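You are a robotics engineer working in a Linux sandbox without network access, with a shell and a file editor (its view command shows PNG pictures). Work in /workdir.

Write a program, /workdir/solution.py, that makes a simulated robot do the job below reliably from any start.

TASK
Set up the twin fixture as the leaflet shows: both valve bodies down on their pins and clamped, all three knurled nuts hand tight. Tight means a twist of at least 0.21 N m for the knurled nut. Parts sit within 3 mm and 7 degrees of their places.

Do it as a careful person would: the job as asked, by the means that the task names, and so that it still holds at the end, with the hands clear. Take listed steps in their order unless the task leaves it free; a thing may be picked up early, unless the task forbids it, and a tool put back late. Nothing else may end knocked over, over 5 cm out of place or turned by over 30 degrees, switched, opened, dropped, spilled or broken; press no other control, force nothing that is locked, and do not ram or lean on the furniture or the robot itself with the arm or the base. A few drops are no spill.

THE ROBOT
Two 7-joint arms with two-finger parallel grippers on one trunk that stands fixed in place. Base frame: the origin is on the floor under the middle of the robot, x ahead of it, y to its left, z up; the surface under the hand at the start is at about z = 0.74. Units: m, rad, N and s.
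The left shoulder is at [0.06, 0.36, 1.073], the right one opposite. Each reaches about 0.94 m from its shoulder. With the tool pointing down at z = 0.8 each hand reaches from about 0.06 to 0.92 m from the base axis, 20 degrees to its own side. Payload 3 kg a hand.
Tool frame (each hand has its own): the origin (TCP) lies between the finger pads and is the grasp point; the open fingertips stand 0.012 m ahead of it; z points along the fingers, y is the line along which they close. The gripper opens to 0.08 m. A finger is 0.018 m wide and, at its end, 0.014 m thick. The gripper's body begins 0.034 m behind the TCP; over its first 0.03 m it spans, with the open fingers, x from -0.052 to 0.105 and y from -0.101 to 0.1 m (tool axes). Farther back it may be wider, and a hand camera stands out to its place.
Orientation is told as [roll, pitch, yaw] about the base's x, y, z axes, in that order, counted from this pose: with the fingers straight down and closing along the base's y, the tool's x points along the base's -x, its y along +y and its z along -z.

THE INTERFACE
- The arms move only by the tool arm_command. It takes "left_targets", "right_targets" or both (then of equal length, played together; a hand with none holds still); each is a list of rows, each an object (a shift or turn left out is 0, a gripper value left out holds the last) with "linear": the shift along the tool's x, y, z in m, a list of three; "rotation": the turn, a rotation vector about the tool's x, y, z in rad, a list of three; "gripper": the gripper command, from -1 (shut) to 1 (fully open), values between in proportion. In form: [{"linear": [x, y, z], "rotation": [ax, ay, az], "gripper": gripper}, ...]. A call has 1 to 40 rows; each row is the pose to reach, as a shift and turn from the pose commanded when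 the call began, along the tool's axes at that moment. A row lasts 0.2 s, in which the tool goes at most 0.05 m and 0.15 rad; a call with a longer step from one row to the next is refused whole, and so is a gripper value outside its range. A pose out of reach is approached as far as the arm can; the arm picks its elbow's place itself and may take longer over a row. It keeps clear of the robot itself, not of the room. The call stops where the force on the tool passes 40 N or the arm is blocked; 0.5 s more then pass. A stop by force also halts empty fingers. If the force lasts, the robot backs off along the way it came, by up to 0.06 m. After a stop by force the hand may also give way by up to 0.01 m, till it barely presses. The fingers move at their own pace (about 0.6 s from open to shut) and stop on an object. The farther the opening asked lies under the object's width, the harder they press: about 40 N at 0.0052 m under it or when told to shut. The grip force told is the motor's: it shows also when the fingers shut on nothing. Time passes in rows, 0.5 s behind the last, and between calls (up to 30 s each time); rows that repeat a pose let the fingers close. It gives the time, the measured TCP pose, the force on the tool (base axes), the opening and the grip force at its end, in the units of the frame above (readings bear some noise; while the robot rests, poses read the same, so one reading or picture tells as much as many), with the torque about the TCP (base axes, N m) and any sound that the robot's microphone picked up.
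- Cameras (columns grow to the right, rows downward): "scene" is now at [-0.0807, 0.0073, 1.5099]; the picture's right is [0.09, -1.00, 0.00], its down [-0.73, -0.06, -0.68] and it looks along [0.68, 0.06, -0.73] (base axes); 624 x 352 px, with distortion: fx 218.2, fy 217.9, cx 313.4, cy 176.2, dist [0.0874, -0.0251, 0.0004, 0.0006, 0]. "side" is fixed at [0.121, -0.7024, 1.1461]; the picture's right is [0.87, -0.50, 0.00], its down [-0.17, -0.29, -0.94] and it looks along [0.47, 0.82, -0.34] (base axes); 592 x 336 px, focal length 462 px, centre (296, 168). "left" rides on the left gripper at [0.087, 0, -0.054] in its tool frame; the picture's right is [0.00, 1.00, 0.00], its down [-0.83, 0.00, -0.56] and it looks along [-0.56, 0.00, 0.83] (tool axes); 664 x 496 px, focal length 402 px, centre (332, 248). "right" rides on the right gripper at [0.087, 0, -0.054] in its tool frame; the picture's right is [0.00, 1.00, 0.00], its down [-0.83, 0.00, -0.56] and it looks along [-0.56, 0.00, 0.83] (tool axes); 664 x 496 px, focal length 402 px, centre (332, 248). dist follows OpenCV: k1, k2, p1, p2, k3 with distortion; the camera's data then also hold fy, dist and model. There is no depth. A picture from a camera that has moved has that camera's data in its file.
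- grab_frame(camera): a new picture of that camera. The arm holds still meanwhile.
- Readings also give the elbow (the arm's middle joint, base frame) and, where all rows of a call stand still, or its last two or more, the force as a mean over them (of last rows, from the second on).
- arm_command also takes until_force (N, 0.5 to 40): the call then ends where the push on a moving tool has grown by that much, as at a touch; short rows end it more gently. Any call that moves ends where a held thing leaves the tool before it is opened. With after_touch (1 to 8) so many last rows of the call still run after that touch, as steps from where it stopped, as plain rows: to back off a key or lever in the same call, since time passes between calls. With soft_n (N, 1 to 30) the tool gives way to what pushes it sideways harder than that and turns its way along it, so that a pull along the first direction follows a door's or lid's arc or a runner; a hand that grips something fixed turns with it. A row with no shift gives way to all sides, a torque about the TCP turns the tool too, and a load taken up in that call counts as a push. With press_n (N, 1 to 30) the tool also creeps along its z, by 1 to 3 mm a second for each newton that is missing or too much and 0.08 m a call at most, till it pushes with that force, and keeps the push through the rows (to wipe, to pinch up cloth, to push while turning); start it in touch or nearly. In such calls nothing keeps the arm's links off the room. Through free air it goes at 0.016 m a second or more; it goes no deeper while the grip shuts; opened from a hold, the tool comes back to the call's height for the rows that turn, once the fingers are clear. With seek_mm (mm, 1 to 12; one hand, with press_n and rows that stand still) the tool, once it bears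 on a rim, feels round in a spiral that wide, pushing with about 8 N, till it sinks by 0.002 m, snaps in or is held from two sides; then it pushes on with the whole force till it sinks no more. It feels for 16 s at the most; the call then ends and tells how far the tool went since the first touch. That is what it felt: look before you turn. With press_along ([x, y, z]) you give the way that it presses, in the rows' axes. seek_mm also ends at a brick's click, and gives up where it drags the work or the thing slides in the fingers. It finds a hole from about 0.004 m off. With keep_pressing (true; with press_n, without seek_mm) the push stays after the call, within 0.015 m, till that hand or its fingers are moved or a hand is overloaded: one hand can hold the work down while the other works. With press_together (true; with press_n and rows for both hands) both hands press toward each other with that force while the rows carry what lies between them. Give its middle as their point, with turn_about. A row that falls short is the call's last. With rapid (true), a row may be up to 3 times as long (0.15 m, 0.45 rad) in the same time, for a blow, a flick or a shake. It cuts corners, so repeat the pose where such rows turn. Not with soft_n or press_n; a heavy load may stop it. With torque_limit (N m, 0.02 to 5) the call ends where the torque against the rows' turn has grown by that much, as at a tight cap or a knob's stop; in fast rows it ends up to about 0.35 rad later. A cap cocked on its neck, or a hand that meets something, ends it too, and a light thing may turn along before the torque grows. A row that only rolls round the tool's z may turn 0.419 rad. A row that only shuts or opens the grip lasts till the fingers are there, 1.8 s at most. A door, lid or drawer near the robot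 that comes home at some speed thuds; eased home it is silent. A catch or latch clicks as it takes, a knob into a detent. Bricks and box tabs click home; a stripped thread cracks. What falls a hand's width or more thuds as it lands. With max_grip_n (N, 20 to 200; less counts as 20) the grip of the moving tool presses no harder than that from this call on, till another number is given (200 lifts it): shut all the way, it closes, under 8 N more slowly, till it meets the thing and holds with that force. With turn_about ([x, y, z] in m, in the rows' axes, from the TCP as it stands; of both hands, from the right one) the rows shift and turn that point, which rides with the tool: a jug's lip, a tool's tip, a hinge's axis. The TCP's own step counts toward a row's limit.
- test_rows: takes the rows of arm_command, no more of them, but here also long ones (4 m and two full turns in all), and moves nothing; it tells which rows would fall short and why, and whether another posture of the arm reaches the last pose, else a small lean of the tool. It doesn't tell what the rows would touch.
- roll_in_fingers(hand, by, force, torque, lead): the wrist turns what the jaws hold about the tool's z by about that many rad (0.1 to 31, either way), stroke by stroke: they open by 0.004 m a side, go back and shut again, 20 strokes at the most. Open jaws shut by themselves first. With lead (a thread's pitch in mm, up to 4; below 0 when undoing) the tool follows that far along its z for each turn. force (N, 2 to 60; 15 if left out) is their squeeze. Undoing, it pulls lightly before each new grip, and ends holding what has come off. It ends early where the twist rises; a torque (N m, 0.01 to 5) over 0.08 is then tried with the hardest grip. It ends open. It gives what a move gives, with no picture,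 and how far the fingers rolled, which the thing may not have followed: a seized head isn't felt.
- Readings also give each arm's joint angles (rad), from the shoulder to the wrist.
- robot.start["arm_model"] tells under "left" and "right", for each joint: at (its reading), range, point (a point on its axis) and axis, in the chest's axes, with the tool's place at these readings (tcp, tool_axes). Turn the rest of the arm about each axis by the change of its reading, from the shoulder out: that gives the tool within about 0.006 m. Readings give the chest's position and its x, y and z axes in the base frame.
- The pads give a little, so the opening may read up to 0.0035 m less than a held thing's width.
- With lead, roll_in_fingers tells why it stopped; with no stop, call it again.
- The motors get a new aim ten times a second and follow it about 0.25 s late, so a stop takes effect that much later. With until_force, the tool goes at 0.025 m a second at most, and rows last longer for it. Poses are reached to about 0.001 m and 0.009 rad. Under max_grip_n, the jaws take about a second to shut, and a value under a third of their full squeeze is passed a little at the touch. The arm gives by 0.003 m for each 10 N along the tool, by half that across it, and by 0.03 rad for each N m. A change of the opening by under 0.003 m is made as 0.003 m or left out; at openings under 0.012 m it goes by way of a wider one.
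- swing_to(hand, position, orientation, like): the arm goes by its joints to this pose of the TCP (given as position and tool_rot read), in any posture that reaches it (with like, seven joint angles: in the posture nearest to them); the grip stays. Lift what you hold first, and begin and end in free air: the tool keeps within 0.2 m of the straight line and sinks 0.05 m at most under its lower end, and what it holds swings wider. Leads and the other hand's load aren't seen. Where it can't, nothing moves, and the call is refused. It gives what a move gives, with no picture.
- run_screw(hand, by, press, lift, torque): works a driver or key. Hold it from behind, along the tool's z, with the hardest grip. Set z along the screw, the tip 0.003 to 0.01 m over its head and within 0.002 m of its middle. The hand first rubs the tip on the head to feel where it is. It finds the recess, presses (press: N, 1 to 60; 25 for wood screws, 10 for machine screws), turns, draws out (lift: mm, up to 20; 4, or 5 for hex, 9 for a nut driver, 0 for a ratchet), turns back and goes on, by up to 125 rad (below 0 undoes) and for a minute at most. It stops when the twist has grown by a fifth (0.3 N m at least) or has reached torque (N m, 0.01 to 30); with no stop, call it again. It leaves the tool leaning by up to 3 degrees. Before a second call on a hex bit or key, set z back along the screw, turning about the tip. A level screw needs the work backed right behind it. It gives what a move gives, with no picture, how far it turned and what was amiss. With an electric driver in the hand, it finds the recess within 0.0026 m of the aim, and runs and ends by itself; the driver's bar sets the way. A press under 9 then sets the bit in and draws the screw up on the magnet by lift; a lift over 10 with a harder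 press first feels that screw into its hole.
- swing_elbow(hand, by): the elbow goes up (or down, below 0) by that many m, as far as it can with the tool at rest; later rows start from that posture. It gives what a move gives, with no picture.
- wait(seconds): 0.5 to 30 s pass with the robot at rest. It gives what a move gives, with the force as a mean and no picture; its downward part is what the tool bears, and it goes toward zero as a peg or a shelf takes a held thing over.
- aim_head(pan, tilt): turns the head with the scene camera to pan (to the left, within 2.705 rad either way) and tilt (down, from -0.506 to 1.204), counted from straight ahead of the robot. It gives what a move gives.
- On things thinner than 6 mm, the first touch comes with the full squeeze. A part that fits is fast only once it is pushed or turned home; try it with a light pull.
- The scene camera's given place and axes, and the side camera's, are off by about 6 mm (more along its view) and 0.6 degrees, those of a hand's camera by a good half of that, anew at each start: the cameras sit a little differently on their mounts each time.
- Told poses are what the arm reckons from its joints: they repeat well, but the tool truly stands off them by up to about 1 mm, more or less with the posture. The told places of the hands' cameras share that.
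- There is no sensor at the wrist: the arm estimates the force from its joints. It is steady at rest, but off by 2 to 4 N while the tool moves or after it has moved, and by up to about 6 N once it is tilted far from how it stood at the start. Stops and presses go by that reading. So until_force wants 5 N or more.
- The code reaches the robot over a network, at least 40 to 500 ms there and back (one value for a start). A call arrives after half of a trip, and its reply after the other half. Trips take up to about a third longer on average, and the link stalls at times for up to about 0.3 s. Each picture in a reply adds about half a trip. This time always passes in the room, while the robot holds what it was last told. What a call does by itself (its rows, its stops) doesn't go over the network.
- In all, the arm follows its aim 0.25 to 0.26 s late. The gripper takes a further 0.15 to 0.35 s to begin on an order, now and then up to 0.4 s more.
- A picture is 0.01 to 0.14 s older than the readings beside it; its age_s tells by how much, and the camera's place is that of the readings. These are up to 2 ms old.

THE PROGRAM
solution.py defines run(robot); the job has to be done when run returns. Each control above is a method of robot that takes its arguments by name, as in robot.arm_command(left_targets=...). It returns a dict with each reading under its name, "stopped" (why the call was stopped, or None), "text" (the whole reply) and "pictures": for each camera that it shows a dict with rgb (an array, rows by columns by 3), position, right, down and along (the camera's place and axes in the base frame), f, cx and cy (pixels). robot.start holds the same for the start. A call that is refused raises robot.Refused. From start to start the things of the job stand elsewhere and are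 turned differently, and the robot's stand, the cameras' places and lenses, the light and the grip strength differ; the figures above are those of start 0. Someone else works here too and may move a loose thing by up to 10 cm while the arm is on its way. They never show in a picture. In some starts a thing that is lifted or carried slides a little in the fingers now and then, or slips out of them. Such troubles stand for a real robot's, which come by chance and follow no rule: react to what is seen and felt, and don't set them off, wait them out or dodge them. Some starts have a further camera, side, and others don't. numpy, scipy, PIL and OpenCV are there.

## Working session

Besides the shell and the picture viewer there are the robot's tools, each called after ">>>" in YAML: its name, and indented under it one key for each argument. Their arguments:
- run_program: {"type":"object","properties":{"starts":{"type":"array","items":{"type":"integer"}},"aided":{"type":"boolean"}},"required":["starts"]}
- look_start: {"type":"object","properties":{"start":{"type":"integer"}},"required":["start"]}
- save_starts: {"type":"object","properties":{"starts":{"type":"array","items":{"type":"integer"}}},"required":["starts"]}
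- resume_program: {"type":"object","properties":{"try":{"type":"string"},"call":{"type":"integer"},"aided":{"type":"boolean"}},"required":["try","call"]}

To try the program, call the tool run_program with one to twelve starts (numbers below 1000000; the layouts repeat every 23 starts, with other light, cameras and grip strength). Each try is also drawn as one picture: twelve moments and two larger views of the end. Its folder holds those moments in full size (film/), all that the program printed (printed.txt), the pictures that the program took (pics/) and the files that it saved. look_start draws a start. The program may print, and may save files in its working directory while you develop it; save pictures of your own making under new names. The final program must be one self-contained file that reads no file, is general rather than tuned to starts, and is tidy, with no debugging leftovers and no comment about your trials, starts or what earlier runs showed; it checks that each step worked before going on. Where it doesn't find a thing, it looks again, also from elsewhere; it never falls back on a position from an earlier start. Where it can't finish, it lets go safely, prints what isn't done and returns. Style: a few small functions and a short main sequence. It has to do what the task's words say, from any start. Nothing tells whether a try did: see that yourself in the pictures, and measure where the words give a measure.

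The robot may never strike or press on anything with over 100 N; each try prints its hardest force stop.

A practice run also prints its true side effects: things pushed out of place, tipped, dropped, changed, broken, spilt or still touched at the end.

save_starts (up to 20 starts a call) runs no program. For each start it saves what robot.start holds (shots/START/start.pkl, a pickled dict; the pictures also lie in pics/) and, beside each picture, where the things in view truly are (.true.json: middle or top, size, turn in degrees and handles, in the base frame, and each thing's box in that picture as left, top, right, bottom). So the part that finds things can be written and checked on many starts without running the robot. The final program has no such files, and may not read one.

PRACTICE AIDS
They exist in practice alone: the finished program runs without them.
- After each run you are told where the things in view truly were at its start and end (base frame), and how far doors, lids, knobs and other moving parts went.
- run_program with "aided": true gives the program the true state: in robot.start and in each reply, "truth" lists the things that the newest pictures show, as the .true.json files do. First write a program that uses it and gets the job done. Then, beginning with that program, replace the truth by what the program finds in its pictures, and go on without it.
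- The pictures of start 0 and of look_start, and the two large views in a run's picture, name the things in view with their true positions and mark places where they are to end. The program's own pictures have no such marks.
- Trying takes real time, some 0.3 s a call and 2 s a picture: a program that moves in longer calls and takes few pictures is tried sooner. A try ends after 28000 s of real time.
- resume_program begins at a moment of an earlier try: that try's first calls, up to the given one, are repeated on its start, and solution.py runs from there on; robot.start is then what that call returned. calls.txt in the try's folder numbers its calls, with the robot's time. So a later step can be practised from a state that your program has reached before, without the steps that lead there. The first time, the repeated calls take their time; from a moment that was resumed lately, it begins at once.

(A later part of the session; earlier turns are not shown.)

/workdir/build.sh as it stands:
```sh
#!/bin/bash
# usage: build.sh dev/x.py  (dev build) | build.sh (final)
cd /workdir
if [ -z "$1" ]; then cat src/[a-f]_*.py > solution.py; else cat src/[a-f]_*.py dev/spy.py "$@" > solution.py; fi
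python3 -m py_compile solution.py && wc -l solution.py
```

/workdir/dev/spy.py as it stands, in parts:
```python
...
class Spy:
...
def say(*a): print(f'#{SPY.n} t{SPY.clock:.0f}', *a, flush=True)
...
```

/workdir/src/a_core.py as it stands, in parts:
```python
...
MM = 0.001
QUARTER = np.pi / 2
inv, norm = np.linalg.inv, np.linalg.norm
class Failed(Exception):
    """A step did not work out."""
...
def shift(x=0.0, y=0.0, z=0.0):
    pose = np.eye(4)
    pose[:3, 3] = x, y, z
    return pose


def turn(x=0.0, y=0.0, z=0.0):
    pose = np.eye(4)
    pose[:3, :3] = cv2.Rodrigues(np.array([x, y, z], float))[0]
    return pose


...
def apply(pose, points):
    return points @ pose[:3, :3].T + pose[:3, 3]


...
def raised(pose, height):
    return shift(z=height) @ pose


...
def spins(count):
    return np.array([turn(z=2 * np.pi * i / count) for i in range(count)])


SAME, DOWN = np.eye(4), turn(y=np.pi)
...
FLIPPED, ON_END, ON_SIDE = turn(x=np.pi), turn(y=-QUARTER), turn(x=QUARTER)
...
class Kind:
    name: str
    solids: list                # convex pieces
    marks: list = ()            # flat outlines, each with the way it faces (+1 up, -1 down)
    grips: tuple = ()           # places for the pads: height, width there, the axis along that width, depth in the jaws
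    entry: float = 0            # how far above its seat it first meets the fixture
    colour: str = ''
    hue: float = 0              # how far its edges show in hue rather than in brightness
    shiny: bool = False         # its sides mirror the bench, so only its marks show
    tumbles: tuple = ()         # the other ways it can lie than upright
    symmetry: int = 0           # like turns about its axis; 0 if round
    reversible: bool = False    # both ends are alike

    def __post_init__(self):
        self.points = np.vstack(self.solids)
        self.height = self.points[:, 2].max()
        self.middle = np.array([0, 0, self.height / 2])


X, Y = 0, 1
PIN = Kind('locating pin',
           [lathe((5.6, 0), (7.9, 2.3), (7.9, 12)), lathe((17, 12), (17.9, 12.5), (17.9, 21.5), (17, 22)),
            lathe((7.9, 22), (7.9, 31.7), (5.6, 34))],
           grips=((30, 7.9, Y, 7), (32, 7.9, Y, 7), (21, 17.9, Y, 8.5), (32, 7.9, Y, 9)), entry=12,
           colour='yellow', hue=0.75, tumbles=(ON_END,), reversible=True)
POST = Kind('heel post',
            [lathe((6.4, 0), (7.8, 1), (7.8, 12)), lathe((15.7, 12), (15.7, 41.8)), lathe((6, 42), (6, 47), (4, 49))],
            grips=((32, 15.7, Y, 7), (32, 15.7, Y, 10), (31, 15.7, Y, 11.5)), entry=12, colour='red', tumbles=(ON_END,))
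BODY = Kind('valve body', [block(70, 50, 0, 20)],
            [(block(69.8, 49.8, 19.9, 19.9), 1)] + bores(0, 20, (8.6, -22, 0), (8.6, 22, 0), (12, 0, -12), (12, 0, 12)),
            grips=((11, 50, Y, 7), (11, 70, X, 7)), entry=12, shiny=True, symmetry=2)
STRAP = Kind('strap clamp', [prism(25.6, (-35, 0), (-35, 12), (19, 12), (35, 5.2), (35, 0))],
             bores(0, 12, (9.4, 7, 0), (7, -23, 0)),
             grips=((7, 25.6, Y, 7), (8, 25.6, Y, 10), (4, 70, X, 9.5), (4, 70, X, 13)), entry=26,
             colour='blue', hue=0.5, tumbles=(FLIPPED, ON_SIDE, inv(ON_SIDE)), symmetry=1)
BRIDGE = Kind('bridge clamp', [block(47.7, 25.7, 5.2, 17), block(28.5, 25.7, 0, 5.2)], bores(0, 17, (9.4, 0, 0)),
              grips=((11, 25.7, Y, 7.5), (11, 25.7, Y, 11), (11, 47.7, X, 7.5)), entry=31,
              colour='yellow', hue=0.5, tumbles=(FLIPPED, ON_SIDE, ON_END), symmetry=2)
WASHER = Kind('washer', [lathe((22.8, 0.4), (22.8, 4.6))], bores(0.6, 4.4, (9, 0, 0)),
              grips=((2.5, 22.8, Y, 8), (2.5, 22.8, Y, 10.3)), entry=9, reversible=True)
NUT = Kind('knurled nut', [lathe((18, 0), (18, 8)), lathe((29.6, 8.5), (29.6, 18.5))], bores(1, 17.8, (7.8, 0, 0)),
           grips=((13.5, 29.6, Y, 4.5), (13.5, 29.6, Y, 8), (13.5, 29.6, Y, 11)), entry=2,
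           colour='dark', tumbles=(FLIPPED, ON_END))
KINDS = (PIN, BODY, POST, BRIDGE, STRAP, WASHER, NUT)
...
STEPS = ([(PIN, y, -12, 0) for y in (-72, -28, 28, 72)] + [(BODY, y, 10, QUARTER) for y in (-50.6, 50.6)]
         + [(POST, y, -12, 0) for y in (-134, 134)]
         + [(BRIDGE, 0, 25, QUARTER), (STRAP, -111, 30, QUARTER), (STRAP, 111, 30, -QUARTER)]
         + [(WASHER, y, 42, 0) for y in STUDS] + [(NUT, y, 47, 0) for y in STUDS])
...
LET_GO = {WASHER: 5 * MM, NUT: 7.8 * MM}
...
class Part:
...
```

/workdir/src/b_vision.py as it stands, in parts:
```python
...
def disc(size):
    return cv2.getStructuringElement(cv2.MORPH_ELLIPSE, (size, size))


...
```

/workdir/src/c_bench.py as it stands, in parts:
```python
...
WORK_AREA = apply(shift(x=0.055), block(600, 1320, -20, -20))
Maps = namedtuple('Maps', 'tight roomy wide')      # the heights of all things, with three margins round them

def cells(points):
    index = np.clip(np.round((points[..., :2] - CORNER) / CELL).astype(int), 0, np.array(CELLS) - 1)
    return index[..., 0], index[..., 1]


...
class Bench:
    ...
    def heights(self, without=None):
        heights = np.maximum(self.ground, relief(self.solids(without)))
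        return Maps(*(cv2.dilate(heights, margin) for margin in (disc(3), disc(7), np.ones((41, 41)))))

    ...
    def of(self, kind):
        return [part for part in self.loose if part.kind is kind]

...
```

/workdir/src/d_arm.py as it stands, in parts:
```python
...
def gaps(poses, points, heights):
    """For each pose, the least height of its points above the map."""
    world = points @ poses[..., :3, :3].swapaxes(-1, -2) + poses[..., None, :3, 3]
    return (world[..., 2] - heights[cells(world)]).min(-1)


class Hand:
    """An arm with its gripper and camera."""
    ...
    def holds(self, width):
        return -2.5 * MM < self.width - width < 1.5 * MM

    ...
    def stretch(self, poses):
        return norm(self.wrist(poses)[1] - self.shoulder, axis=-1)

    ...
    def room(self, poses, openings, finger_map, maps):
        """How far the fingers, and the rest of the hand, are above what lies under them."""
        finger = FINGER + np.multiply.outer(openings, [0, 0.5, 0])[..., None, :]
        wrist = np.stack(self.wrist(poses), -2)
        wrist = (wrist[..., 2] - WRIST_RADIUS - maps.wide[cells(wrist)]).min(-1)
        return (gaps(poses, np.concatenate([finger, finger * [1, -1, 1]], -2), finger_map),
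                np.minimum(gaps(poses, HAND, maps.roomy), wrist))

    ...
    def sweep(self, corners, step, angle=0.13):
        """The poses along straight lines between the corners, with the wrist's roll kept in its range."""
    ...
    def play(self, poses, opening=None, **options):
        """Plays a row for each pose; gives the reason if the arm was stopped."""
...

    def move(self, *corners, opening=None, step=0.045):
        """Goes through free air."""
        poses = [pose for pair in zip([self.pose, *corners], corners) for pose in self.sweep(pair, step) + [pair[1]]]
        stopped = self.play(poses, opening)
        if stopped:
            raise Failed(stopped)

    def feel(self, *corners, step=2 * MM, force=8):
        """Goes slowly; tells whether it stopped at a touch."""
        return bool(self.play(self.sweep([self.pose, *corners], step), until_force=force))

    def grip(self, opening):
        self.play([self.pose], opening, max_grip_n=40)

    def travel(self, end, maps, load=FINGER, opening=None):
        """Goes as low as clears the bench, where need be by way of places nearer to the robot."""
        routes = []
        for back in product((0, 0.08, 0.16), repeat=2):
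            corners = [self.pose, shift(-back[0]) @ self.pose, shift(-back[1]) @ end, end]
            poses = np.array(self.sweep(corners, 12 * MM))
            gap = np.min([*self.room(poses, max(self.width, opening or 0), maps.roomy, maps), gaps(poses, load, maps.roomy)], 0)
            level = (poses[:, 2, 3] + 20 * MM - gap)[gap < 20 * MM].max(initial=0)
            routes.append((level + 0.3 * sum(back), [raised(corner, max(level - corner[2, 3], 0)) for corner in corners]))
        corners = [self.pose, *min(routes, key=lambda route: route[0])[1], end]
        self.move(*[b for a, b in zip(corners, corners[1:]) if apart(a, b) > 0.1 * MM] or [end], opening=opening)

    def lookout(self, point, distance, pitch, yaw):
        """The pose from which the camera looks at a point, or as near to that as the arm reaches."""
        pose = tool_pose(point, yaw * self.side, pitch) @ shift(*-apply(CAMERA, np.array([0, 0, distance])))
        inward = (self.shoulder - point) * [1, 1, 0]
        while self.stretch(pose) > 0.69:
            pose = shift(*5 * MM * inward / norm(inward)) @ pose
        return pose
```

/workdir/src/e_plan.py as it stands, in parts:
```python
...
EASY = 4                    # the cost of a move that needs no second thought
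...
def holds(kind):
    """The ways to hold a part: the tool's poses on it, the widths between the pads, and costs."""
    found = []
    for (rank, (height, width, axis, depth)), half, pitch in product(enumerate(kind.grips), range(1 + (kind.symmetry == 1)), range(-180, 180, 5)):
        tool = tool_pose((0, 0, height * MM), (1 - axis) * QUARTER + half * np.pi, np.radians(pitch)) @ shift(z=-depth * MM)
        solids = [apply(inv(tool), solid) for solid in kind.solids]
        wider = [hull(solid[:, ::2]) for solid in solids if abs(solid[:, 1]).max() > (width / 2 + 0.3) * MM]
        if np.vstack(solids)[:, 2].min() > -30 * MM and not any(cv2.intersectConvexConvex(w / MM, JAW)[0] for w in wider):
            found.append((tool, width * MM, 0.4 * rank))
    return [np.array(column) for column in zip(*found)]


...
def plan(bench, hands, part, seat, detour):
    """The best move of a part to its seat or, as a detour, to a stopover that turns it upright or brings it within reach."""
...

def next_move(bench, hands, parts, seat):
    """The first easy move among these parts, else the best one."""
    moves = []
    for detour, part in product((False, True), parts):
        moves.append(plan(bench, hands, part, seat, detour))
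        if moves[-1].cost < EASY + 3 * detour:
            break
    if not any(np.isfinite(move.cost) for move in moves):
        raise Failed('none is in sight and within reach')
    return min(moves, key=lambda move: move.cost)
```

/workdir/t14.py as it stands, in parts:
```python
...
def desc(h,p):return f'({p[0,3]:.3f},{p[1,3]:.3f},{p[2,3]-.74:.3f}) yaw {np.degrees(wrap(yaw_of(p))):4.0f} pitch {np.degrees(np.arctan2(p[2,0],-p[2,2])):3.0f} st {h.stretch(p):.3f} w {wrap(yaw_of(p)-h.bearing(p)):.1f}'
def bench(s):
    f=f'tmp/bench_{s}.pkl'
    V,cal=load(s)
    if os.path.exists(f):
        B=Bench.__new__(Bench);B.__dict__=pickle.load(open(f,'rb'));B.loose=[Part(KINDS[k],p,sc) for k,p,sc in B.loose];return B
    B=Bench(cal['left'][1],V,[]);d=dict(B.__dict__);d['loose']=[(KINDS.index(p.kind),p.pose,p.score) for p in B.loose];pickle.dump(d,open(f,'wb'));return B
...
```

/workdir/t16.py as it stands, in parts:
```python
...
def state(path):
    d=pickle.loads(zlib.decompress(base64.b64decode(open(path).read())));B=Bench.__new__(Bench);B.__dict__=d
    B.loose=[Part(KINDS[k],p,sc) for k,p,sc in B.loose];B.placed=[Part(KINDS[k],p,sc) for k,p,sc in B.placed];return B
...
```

```bash
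cd /workdir; ls runs/010_start0/pics | grep png | tr '\n' ' '; awk '/^#55 /,/^#58 /' runs/010_start0/texts.txt | grep -E '^#|left_(pos|width|finger|force)|stop|heard|sound'; sed -n 45,100p runs/010_start0/calls.txt | cut -c1-160; cat mm.py
```

```text
000_left.png 000_right.png 000_scene.png 000_side.png 004_left.png 006_left.png 008_left.png 011_left.png 014_right.png 017_right.png 019_right.png 021_right.png 024_right.png 026_right.png 029_right.png 031_right.png 035_left.png 038_left.png 040_left.png 043_left.png 048_right.png 055_right.png 060_right.png 065_left.png 075_left.png 081_left.png 086_left.png 090_left.png 096_left.png 100_left.png 104_left.png 110_left.png 119_right.png 125_right.png 133_left.png 139_left.png 143_left.png 148_right.png 153_right.png 158_right.png 162_left.png 168_left.png 173_left.png 176_left.png 182_left.png 186_left.png 189_left.png 195_left.png 199_left.png 204_right.png 209_right.png 214_right.png 217_right.png 222_right.png 227_right.png #55 arm_command {'left_targets': 1, 'max_grip_n': 40}
left_position: [0.4903, 0.1285, 0.7778]
left_force: [-1.8, 0.3, 0.6]
left_width: 0.0
left_finger_force: 30.7
#56 arm_command {'left_targets': 1, 'max_grip_n': 40}
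left_position: [0.4903, 0.1285, 0.7778]
left_force: [-1.8, 0.3, 0.6]
left_width: 0.012
left_finger_force: 0.0
#57 arm_command {'left_targets': 4}
left_position: [0.4904, 0.1289, 0.8378]
left_force: [-0.9, -1.0, 0.2]
left_width: 0.012
left_finger_force: 0.2
#58 test_rows {'left_targets': 8}
45 88.8 s arm_command
46 90.4 s arm_command
47 92.0 s arm_command
48 92.1 s grab_frame
49 96.6 s arm_command
50 96.7 s test_rows
51 100.0 s arm_command
52 100.0 s grab_frame
53 102.0 s arm_command
54 104.3 s arm_command
55 105.5 s arm_command
56 106.6 s arm_command
57 108.0 s arm_command
58 108.3 s test_rows
59 110.5 s arm_command
60 110.6 s grab_frame
61 112.4 s arm_command
62 114.8 s arm_command
63 116.0 s arm_command
64 120.0 s arm_command
65 120.1 s grab_frame
66 124.1 s arm_command
67 125.1 s arm_command
68 126.7 s arm_command
69 126.7 s grab_frame
70 127.2 s test_rows
71 131.2 s arm_command
72 131.3 s grab_frame
73 133.3 s arm_command
74 135.7 s arm_command
75 136.7 s arm_command
76 141.2 s arm_command
77 141.2 s grab_frame
78 145.4 s arm_command
79 146.6 s arm_command
80 148.2 s arm_command
81 148.2 s grab_frame
82 148.7 s test_rows
83 150.4 s arm_command
84 150.5 s grab_frame
85 152.3 s arm_command
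86 153.9 s arm_command
87 157.1 s test_rows
88 160.6 s arm_command
89 160.7 s grab_frame
90 163.2 s arm_command
91 164.4 s arm_command
92 165.8 s arm_command
93 173.1 s arm_command
94 173.2 s test_rows
95 179.1 s arm_command
96 179.2 s grab_frame
97 181.2 s arm_command
98 183.6 s arm_command
99 184.8 s arm_command
100 191.1 s arm_command
import cv2,numpy as np,sys
def mont(files,out,cols=2,rot=True,scale=1):
    ims=[cv2.imread(f) for f in files]
    if rot: ims=[cv2.rotate(i,cv2.ROTATE_180) for i in ims]
    for f,i in zip(files,ims): cv2.putText(i,f.split('/')[-1],(5,15),0,0.5,(0,255,255),1)
    while len(ims)%cols: ims.append(np.zeros_like(ims[0]))
    im=np.vstack([np.hstack(ims[i:i+cols]) for i in range(0,len(ims),cols)])
    if scale!=1: im=cv2.resize(im,None,fx=scale,fy=scale,interpolation=cv2.INTER_AREA if scale<1 else cv2.INTER_CUBIC)
    cv2.imwrite(out,im)
if __name__=='__main__':
    mont(sys.argv[3:],'tmp/o.png',int(sys.argv[1]),scale=float(sys.argv[2]))
```

```bash
cd /workdir; P=runs/010_start0/pics; python3 mm.py 2 1 $P/065_left.png $P/100_left.png $P/104_left.png $P/110_left.png
```

```text
(no output)
```

View /workdir/tmp/o.png

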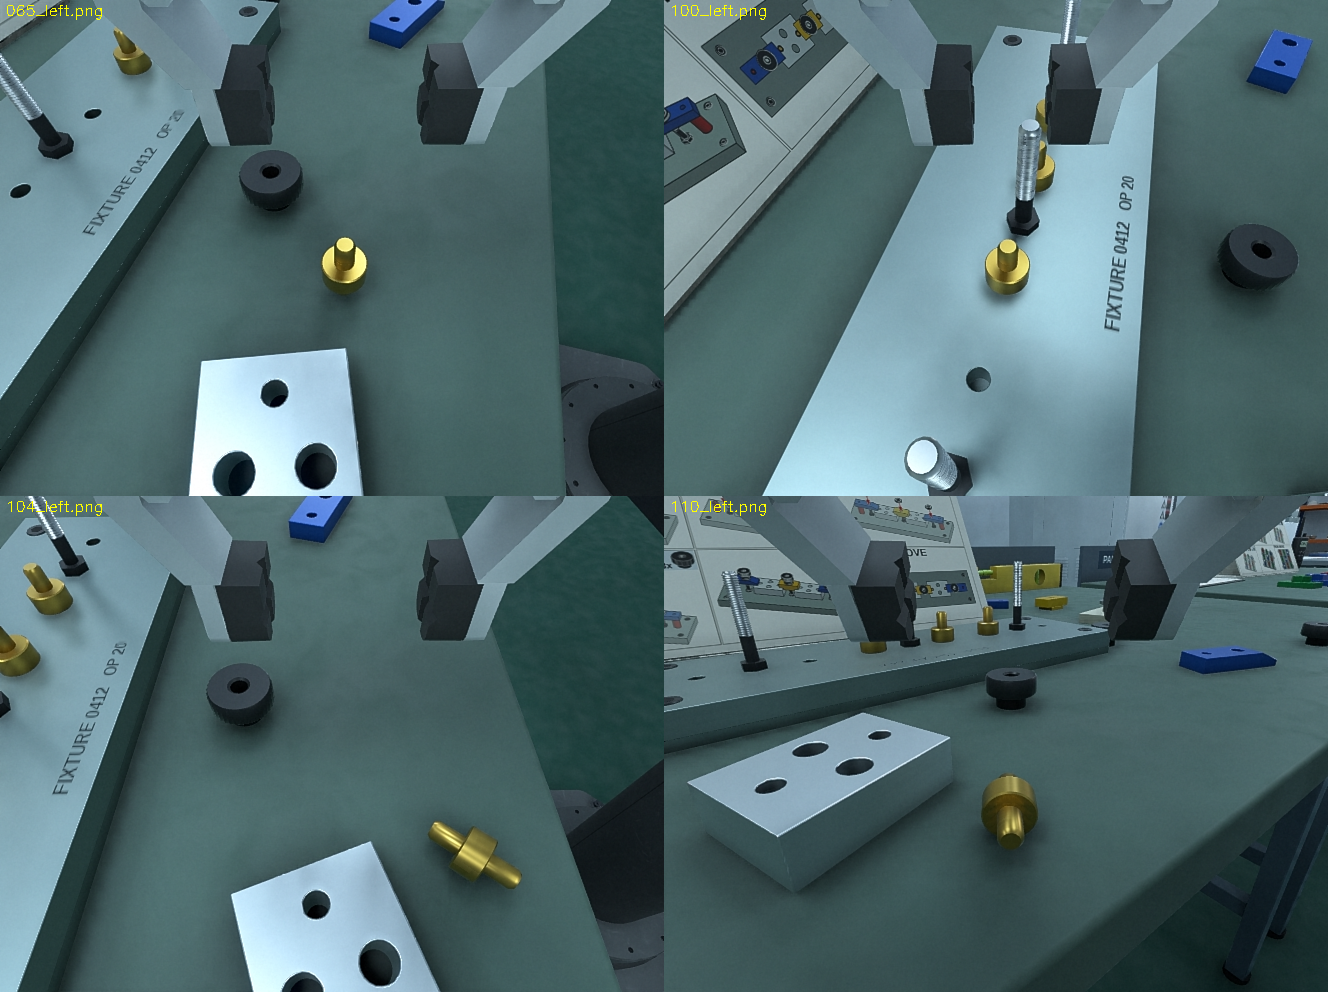

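```bash
cd /workdir; cat > dev/probe1.py <<'EOF'

def run(robot):
    global SPY
    SPY = Spy(robot)
    h = Hand(SPY, 'left') if 'left_position' in robot.start else None
    def pins(tag):
        o = SPY.grab_frame(camera='left')
        say(tag, [(np.array(t['centre']) * 1e3, t.get('tilt')) for t in SPY.truth if 'pin' in t['name'] and t['centre'][0] < .55 and .05 < t['centre'][1] < .25])
    pins('after 53')
    h.feel(raised(h.pose, -0.04), step=5 * MM); pins('down')
    h.grip(0); pins('shut'); say(h.width)
EOF
./build.sh dev/probe1.py
```

```text
1203 solution.py
```

>>> resume_program:
  try: "010_start0"
  call: 53
  aided: true

```text
start 0: the program ran to its end; ended at 106 s after 5 calls; force stops 0; side effects: none; picture: runs/011_start0/film.png
truly, at the start (base frame, m): locating pin middle [0.449, 0.426, 0.757], turned -53.0 degrees; locating pin middle [0.574, 0.574, 0.757], turned -28.0 degrees; locating pin middle [0.435, -0.022, 0.757], turned 67.0 degrees; locating pin middle [0.49, 0.129, 0.757], turned 22.0 degrees; heel post middle [0.549, 0.28, 0.764], turned 95.0 degrees; valve body middle [0.522, 0.422, 0.75], turned 156.0 degrees; strap clamp middle [0.901, -0.158, 0.746], turned 54.0 degrees; heel post middle [0.704, 0.264, 0.764], turned 153.0 degrees; valve body middle [0.492, 0.203, 0.75], turned 110.0 degrees; strap clamp middle [0.498, -0.101, 0.746], turned -109.0 degrees; bridge clamp middle [0.827, -0.228, 0.748], turned -83.0 degrees; thick washer middle [0.695, -0.198, 0.763], turned -73.0 degrees; thick washer middle [0.712, -0.256, 0.763], turned -73.0 degrees; thick washer middle [0.729, -0.313, 0.763], turned -73.0 degrees; knurled nut middle [0.536, 0.087, 0.749], turned 170.0 degrees; knurled nut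 middle [0.483, -0.243, 0.749], turned 94.0 degrees
truly, at the end (base frame, m): locating pin middle [0.449, 0.426, 0.757], turned -53.0 degrees; locating pin middle [0.574, 0.574, 0.757], turned -28.0 degrees; locating pin middle [0.64, 0.028, 0.765], turned 46.0 degrees; locating pin middle [0.443, 0.163, 0.749], turned 53.0 degrees; heel post middle [0.549, 0.28, 0.764], turned 95.0 degrees; valve body middle [0.522, 0.422, 0.75], turned 156.0 degrees; strap clamp middle [0.901, -0.158, 0.746], turned 54.0 degrees; heel post middle [0.704, 0.264, 0.764], turned 153.0 degrees; valve body middle [0.492, 0.203, 0.75], turned 110.0 degrees; strap clamp middle [0.498, -0.101, 0.746], turned -109.0 degrees; bridge clamp middle [0.827, -0.228, 0.748], turned -83.0 degrees; thick washer middle [0.695, -0.198, 0.763], turned -73.0 degrees; thick washer middle [0.712, -0.256, 0.763], turned -73.0 degrees; thick washer middle [0.729, -0.313, 0.763], turned -73.0 degrees; knurled nut middle [0.536, 0.087, 0.749], turned 170.0 degrees; knurled nut middle [0.483, -0.243, 0.749], turned 94.0 degrees
#1 t0 after 53 [(array([443., 163., 749.]), 89)]
#3 t104 down [(array([443., 163., 749.]), 90)]
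#5 t106 shut [(array([443., 163., 749.]), 90)]
#5 t106 0.0
```

```bash
cd /workdir; cp -r src tmp/src_v1; python3 - <<'EOF'
import re
def sub(f,a,b,n=1):
    s=open(f).read(); assert a in s,(f,a); open(f,'w').write(s.replace(a,b,n))
f='src/a_core.py'
sub(f,"""    grips: tuple = ()           # places for the pads: height, width there, the axis along that width, depth in the jaws
""","""    grips: list = ()            # best first: the axis to close along, the width, the spot's x and z, its depth in the jaws
""")
sub(f,"X, Y = 0, 1\n","X, Y, Z = turn(z=QUARTER), SAME, turn(x=QUARTER)\n")
sub(f,"""           grips=((30, 7.9, Y, 7), (32, 7.9, Y, 7), (21, 17.9, Y, 8.5), (32, 7.9, Y, 9)), entry=12,
           colour='yellow', hue=0.75, tumbles=(ON_END,), reversible=True)""",
"""           grips=[(Y, 7.9, 0, 30, 7), (Y, 7.9, 0, 32, 7), (Y, 17.9, 0, 21, 8.5), (Y, 7.9, 0, 32, 9), (Z, 34, 4, 17, 6)],
           entry=12, colour='yellow', hue=0.75, tumbles=(ON_END,), reversible=True)""")
sub(f,"""            grips=((32, 15.7, Y, 7), (32, 15.7, Y, 10), (31, 15.7, Y, 11.5)), entry=12, colour='red', tumbles=(ON_END,))""",
"""            grips=[(Y, 15.7, 0, 32, 7), (Y, 15.7, 0, 32, 10), (Y, 15.7, 0, 31, 11.5), (Y, 15.7, 0, 20, 7), (Z, 49, 4, 24.5, 6)],
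            entry=12, colour='red', tumbles=(ON_END,))""")
sub(f,"""            grips=((11, 50, Y, 7), (11, 70, X, 7)), entry=12, shiny=True, symmetry=2)""",
"""            grips=[(Y, 50, 0, 11, 7), (X, 70, 0, 11, 7), (Y, 50, 15, 11, 7)], entry=12, shiny=True, symmetry=2)""")
sub(f,"""             grips=((7, 25.6, Y, 7), (8, 25.6, Y, 10), (4, 70, X, 9.5), (4, 70, X, 13)), entry=26,
             colour='blue',""","""             grips=[(Y, 25.6, 0, 7, 7), (Y, 25.6, 0, 8, 10), (Y, 25.6, -24, 8, 8), (Y, 25.6, 20, 8, 8),
                    (X, 70, 0, 4, 9.5), (X, 70, 0, 4, 13), (Z, 12, -8, 6, 5)],
             entry=26, colour='blue',""")
sub(f,"""              grips=((11, 25.7, Y, 7.5), (11, 25.7, Y, 11), (11, 47.7, X, 7.5)), entry=31,
              colour='yellow',""","""              grips=[(Y, 25.7, 0, 11, 7.5), (Y, 25.7, 0, 11, 11), (Y, 25.7, 14, 11, 8), (X, 47.7, 0, 11, 7.5), (Z, 17, 0, 8.5, 5)],
              entry=31, colour='yellow',""")
sub(f,"grips=((2.5, 22.8, Y, 8), (2.5, 22.8, Y, 10.3))","grips=[(Y, 22.8, 0, 2.5, 8), (Y, 22.8, 0, 2.5, 10.3), (Y, 22.8, 4, 2.5, 10.3)]")
sub(f,"""           grips=((13.5, 29.6, Y, 4.5), (13.5, 29.6, Y, 8), (13.5, 29.6, Y, 11)), entry=2,
           colour='dark',""","""           grips=[(Y, 29.6, 0, 13.5, 4.5), (Y, 29.6, 0, 13.5, 8), (Y, 29.6, 0, 13.5, 11), (Z, 18.5, 0, 9.2, 7)],
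           entry=2, colour='dark',""")

f='src/c_bench.py'
sub(f,"Maps = namedtuple('Maps', 'tight roomy wide')      # the heights of all things, with three margins round them",
"Maps = namedtuple('Maps', 'tight roomy wide brink')     # things' heights with three margins; the bench's edge zone")
sub(f,"""        return Maps(*(cv2.dilate(heights, margin) for margin in (disc(3), disc(7), np.ones((41, 41)))))""",
"""        brink = cv2.dilate(np.uint8(~self.area), np.ones((71, 71)))
        return Maps(*(cv2.dilate(heights, margin) for margin in (disc(3), disc(7), np.ones((41, 41)))), brink)""")

f='src/d_arm.py'
sub(f,"return -2.5 * MM < self.width - width < 1.5 * MM","return -3.5 * MM < self.width - width < 1.5 * MM")
s=open(f).read()
a=s.index("    def move(self, *corners");b=s.index("    def feel(")
s=s[:a]+'''    def move(self, *corners, opening=None, step=0.045):
        """Goes through free air."""
        stopped = self.play(self.sweep([self.pose, *corners], step), opening)
        if stopped:
            raise Failed(stopped)

'''+s[b:]
a=s.index("    def travel(");b=s.index("    def lookout(")
s=s[:a]+'''    def route(self, corners, maps, load, opening):
        """The cost and the poses of a way that climbs over things in ramps; a load is kept low."""
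        poses = np.array([corners[0], *self.sweep(corners, 14 * MM, 0.064)])
        gap = np.min(self.room(poses, opening, maps.roomy, maps), 0)
        if load is None:
            needed = poses[:, 2, 3] + np.maximum(20 * MM - gap, 0)
        else:
            needed = poses[:, 2, 3] + 15 * MM - np.minimum(gap, gaps(poses, load, maps.roomy))
        way = np.r_[0, np.cumsum(norm(np.diff(poses[:, :2, 3], axis=0), axis=1))]
        poses[:, 2, 3] = (needed - abs(way - way[:, None])).max(1)
        toll = poses[:, 2, 3] - poses[:, 2, 3].min() + 0.04 + 0.1 * maps.brink[cells(poses[:, :3, 3])] + (self.stretch(poses) > 0.715)
        return toll @ np.gradient(way) + 0.1 * poses[:, 2, 3].max(), poses

    def travel(self, end, maps, load=None, opening=None):
        """Goes up, over and down to a pose, by the best of some ways."""
        ways = ([self.pose, shift(first) @ self.pose, shift(last) @ end, end] for first, last in product((0, -0.1, -0.17, 0.1), repeat=2))
        routes = (self.route(corners, maps, load, max(self.width, opening or 0)) for corners in ways)
        poses = min(routes, key=lambda route: route[0])[1]
        self.move(poses[0], *poses[::2], poses[-1], end, opening=opening)

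'''+s[b:]
open(f,'w').write(s)

f='src/e_plan.py'
s=open(f).read()
a=s.index("    for (rank, (height");b=s.index("        solids = [apply(inv(tool)")
s=s[:a]+'''    for (rank, (axis, width, x, z, depth)), turned, pitch in product(enumerate(kind.grips), spins(2), range(-180, 180, 5)):
        tool = shift(x * MM, 0, z * MM) @ axis @ turned @ turn(y=np.radians(pitch)) @ DOWN @ shift(z=-depth * MM)
'''+s[b:]
s=s.replace("spins(2), range","spins(2 if kind.symmetry else 1), range")
a=s.index("def next_move(")
s=s[:a]+'''def next_move(bench, hands, parts, seat):
    """The first easy move among these parts, else the best one, else one that clears a neighbour away."""
    moves = []
    for detour, part in product((False, True), parts):
        moves.append(plan(bench, hands, part, seat, detour))
        if moves[-1].cost < EASY + 3 * detour:
            break
    neighbours = [(other.distance(part), other) for part, other in product(parts, bench.loose) if other is not part]
    for distance, other in sorted(neighbours, key=lambda entry: entry[0]):
        if distance < 0.1 and not any(np.isfinite(move.cost) for move in moves):
            moves.append(plan(bench, hands, other, other, True))
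    if not any(np.isfinite(move.cost) for move in moves):
        raise Failed('none is in sight and within reach')
    return min(moves, key=lambda move: move.cost)
'''
open(f,'w').write(s)
EOF
cat > t17.py <<'EOF'
from t16 import *
B=state(sys.argv[1]);H=[Hand(R,'left'),Hand(R,'right')]
kind,y,z,yaw=STEPS[len(B.placed)];seat=Part(kind,B.fixture@shift(0,y*MM,z*MM)@turn(z=yaw));goal=Part(kind,raised(seat.pose,LET_GO.get(kind,0)))
for i in range(4):
    t0=time.time();m=next_move(B,H,B.of(kind),goal)
    print(f'{m.part.kind.name[:6]} {"" if m.goal is goal else "STOP"} {m.hand.name[0]} c{m.cost:.1f} w{m.width*1e3:.0f}',desc(m.hand,m.take),'->',desc(m.hand,m.give),f'{time.time()-t0:.1f}s')
    B.loose.remove(m.part)
    if m.goal is goal:break
    B.loose.append(m.goal)
EOF
python3 t17.py runs/010_start2/state_0099.b64; python3 t17.py runs/010_start0/state_0192.b64; python3 t14.py 2 3 4 6 12 14 16 17
```

```text
locati STOP l c68.0 w34 (0.471,0.003,0.017) yaw -158 pitch   0 st 0.469 w -1.3 -> (0.545,0.001,0.037) yaw  -90 pitch  15 st 0.556 w -0.1 19.3s
locati STOP r c14.7 w18 (0.537,-0.001,0.036) yaw    0 pitch -30 st 0.460 w -1.4 -> (0.566,0.106,0.045) yaw  120 pitch  60 st 0.685 w 0.6 3.4s
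locati  l c0.7 w8 (0.569,0.099,0.057) yaw -120 pitch  -0 st 0.489 w -0.8 -> (0.589,0.021,0.045) yaw  -75 pitch  -0 st 0.546 w 0.0 0.3s
strap  STOP r c12.6 w26 (0.886,-0.180,0.016) yaw   54 pitch -25 st 0.715 w -0.1 -> (0.569,0.050,0.036) yaw    0 pitch -25 st 0.522 w -1.5 2.5s
strap   l c1.0 w26 (0.597,0.050,0.035) yaw    0 pitch  -0 st 0.540 w 1.3 -> (0.641,0.211,0.065) yaw  -90 pitch  -0 st 0.515 w -0.5 0.0s
locating pin 177; valve body 388; heel post 360; bridge clamp 708; strap clamp 876; washer 216; knurled nut 288; == 2 [ 0.59 -0.05]
locati STOP l c15.6 w18 (0.496,0.076,0.017) yaw   -1 pitch -25 st 0.398 w 1.4 -> (0.540,-0.106,0.045) yaw -135 pitch  65 st 0.633 w -0.8 3.5s
knurle STOP r c5.4 w30 (0.887,-0.421,0.018) yaw   -2 pitch -20 st 0.692 w -0.7 -> (0.430,0.148,0.018) yaw  105 pitch -20 st 0.518 w 0.1 3.0s
== 3 [0.59 0.2 ]
locati STOP l c72.7 w18 (0.513,0.283,0.016) yaw   -1 pitch  -0 st 0.387 w 0.9 -> (0.393,0.079,0.016) yaw    0 pitch  -0 st 0.365 w 1.5 14.1s
locati STOP r c14.7 w18 (0.397,0.079,0.015) yaw -180 pitch -30 st 0.551 w 1.4 -> (0.540,0.154,0.044) yaw  135 pitch  60 st 0.668 w 0.8 2.2s
valve   l c2.7 w50 (0.429,0.152,0.017) yaw  -14 pitch  -0 st 0.353 w 1.0 -> (0.589,0.148,0.047) yaw  -90 pitch  -0 st 0.488 w -0.4 0.0s
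strap   r c3.2 w26 (0.557,-0.050,0.015) yaw  -33 pitch  -0 st 0.510 w -1.9 -> (0.589,0.108,0.065) yaw   90 pitch  -0 st 0.621 w 0.1 0.0s
washer STOP r c5.4 w23 (0.780,-0.074,0.032) yaw   60 pitch  -0 st 0.693 w -0.1 -> (0.429,0.239,0.011) yaw  135 pitch  -0 st 0.626 w 0.6 4.0s
== 4 [0.64 0.05]
locati STOP l c68.2 w18 (0.727,0.113,0.018) yaw -177 pitch  -0 st 0.633 w -2.0 -> (0.592,0.100,0.038) yaw    0 pitch  -0 st 0.512 w 1.2 15.1s
locati STOP l c14.0 w18 (0.595,0.100,0.036) yaw    0 pitch -35 st 0.446 w 1.2 -> (0.592,-0.076,0.038) yaw -120 pitch  55 st 0.669 w -0.6 2.9s
== 6 [ 0.64 -0.  ]
locati STOP r c14.9 w18 (0.539,-0.018,0.017) yaw    1 pitch -30 st 0.457 w -1.4 -> (0.591,0.054,0.045) yaw  135 pitch  60 st 0.612 w 0.9 3.3s
heel p  l c12.8 w16 (0.524,0.361,0.017) yaw   -4 pitch -30 st 0.337 w 0.7 -> (0.646,0.139,0.045) yaw   45 pitch  60 st 0.662 w 1.9 4.4s
== 12 [0.54 0.05]
== 14 [0.64 0.15]
heel p  l c5.8 w16 (0.891,0.579,0.038) yaw   16 pitch -30 st 0.699 w 0.8 -> (0.638,0.287,0.046) yaw  -45 pitch -30 st 0.444 w 0.1 3.5s
== 16 [ 0.74 -0.05]
locati STOP l c17.1 w8 (0.945,0.299,0.038) yaw  179 pitch  40 st 0.713 w -2.3 -> (0.582,0.263,0.038) yaw  -75 pitch  40 st 0.529 w -0.3 2.1s
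strap   r c3.1 w26 (0.680,-0.304,0.013) yaw  -54 pitch  -5 st 0.538 w -1.8 -> (0.739,0.059,0.063) yaw   90 pitch  -5 st 0.704 w 0.2 0.0s
knurle STOP r c7.0 w30 (0.845,-0.114,0.021) yaw -180 pitch  15 st 0.699 w 2.1 -> (0.619,0.111,0.021) yaw  105 pitch  15 st 0.676 w 0.3 1.8s
== 17 [ 0.74 -0.05]
locati  l c6.2 w8 (0.611,0.435,0.039) yaw  -45 pitch  15 st 0.510 w -0.1 -> (0.738,-0.120,0.047) yaw  135 pitch  15 st 0.702 w -2.5 3.7s
locati STOP l c6.7 w8 (0.863,0.133,0.038) yaw  -15 pitch -20 st 0.693 w 0.8 -> (0.539,-0.008,0.038) yaw  -75 pitch -20 st 0.480 w 0.1 4.3s
locati  l c3.3 w8 (0.877,0.369,0.039) yaw    0 pitch -15 st 0.689 w 0.8 -> (0.738,-0.020,0.047) yaw  -60 pitch -15 st 0.655 w 0.3 0.3s
locati  l c7.0 w8 (0.829,0.021,0.039) yaw  166 pitch  15 st 0.713 w -2.2 -> (0.738,0.021,0.047) yaw -135 pitch  15 st 0.661 w -1.1 1.7s
valve   r c2.8 w50 (0.628,0.149,0.018) yaw  158 pitch  -0 st 0.683 w 1.2 -> (0.739,-0.100,0.048) yaw   90 pitch  -0 st 0.644 w 0.4 0.0s
strap   r c2.4 w26 (0.707,-0.541,0.014) yaw   37 pitch  -0 st 0.595 w 0.1 -> (0.739,-0.161,0.064) yaw  -90 pitch  -0 st 0.623 w -2.6 0.0s
strap   l c2.3 w26 (0.612,-0.205,0.014) yaw -102 pitch  -5 st 0.702 w -0.2 -> (0.739,0.062,0.064) yaw  -90 pitch  -5 st 0.650 w -0.4 0.0s
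knurle STOP r c6.5 w30 (0.827,-0.102,0.018) yaw -179 pitch   5 st 0.714 w 2.0 -> (0.619,0.150,0.018) yaw  120 pitch   5 st 0.681 w 0.6 1.6s
```

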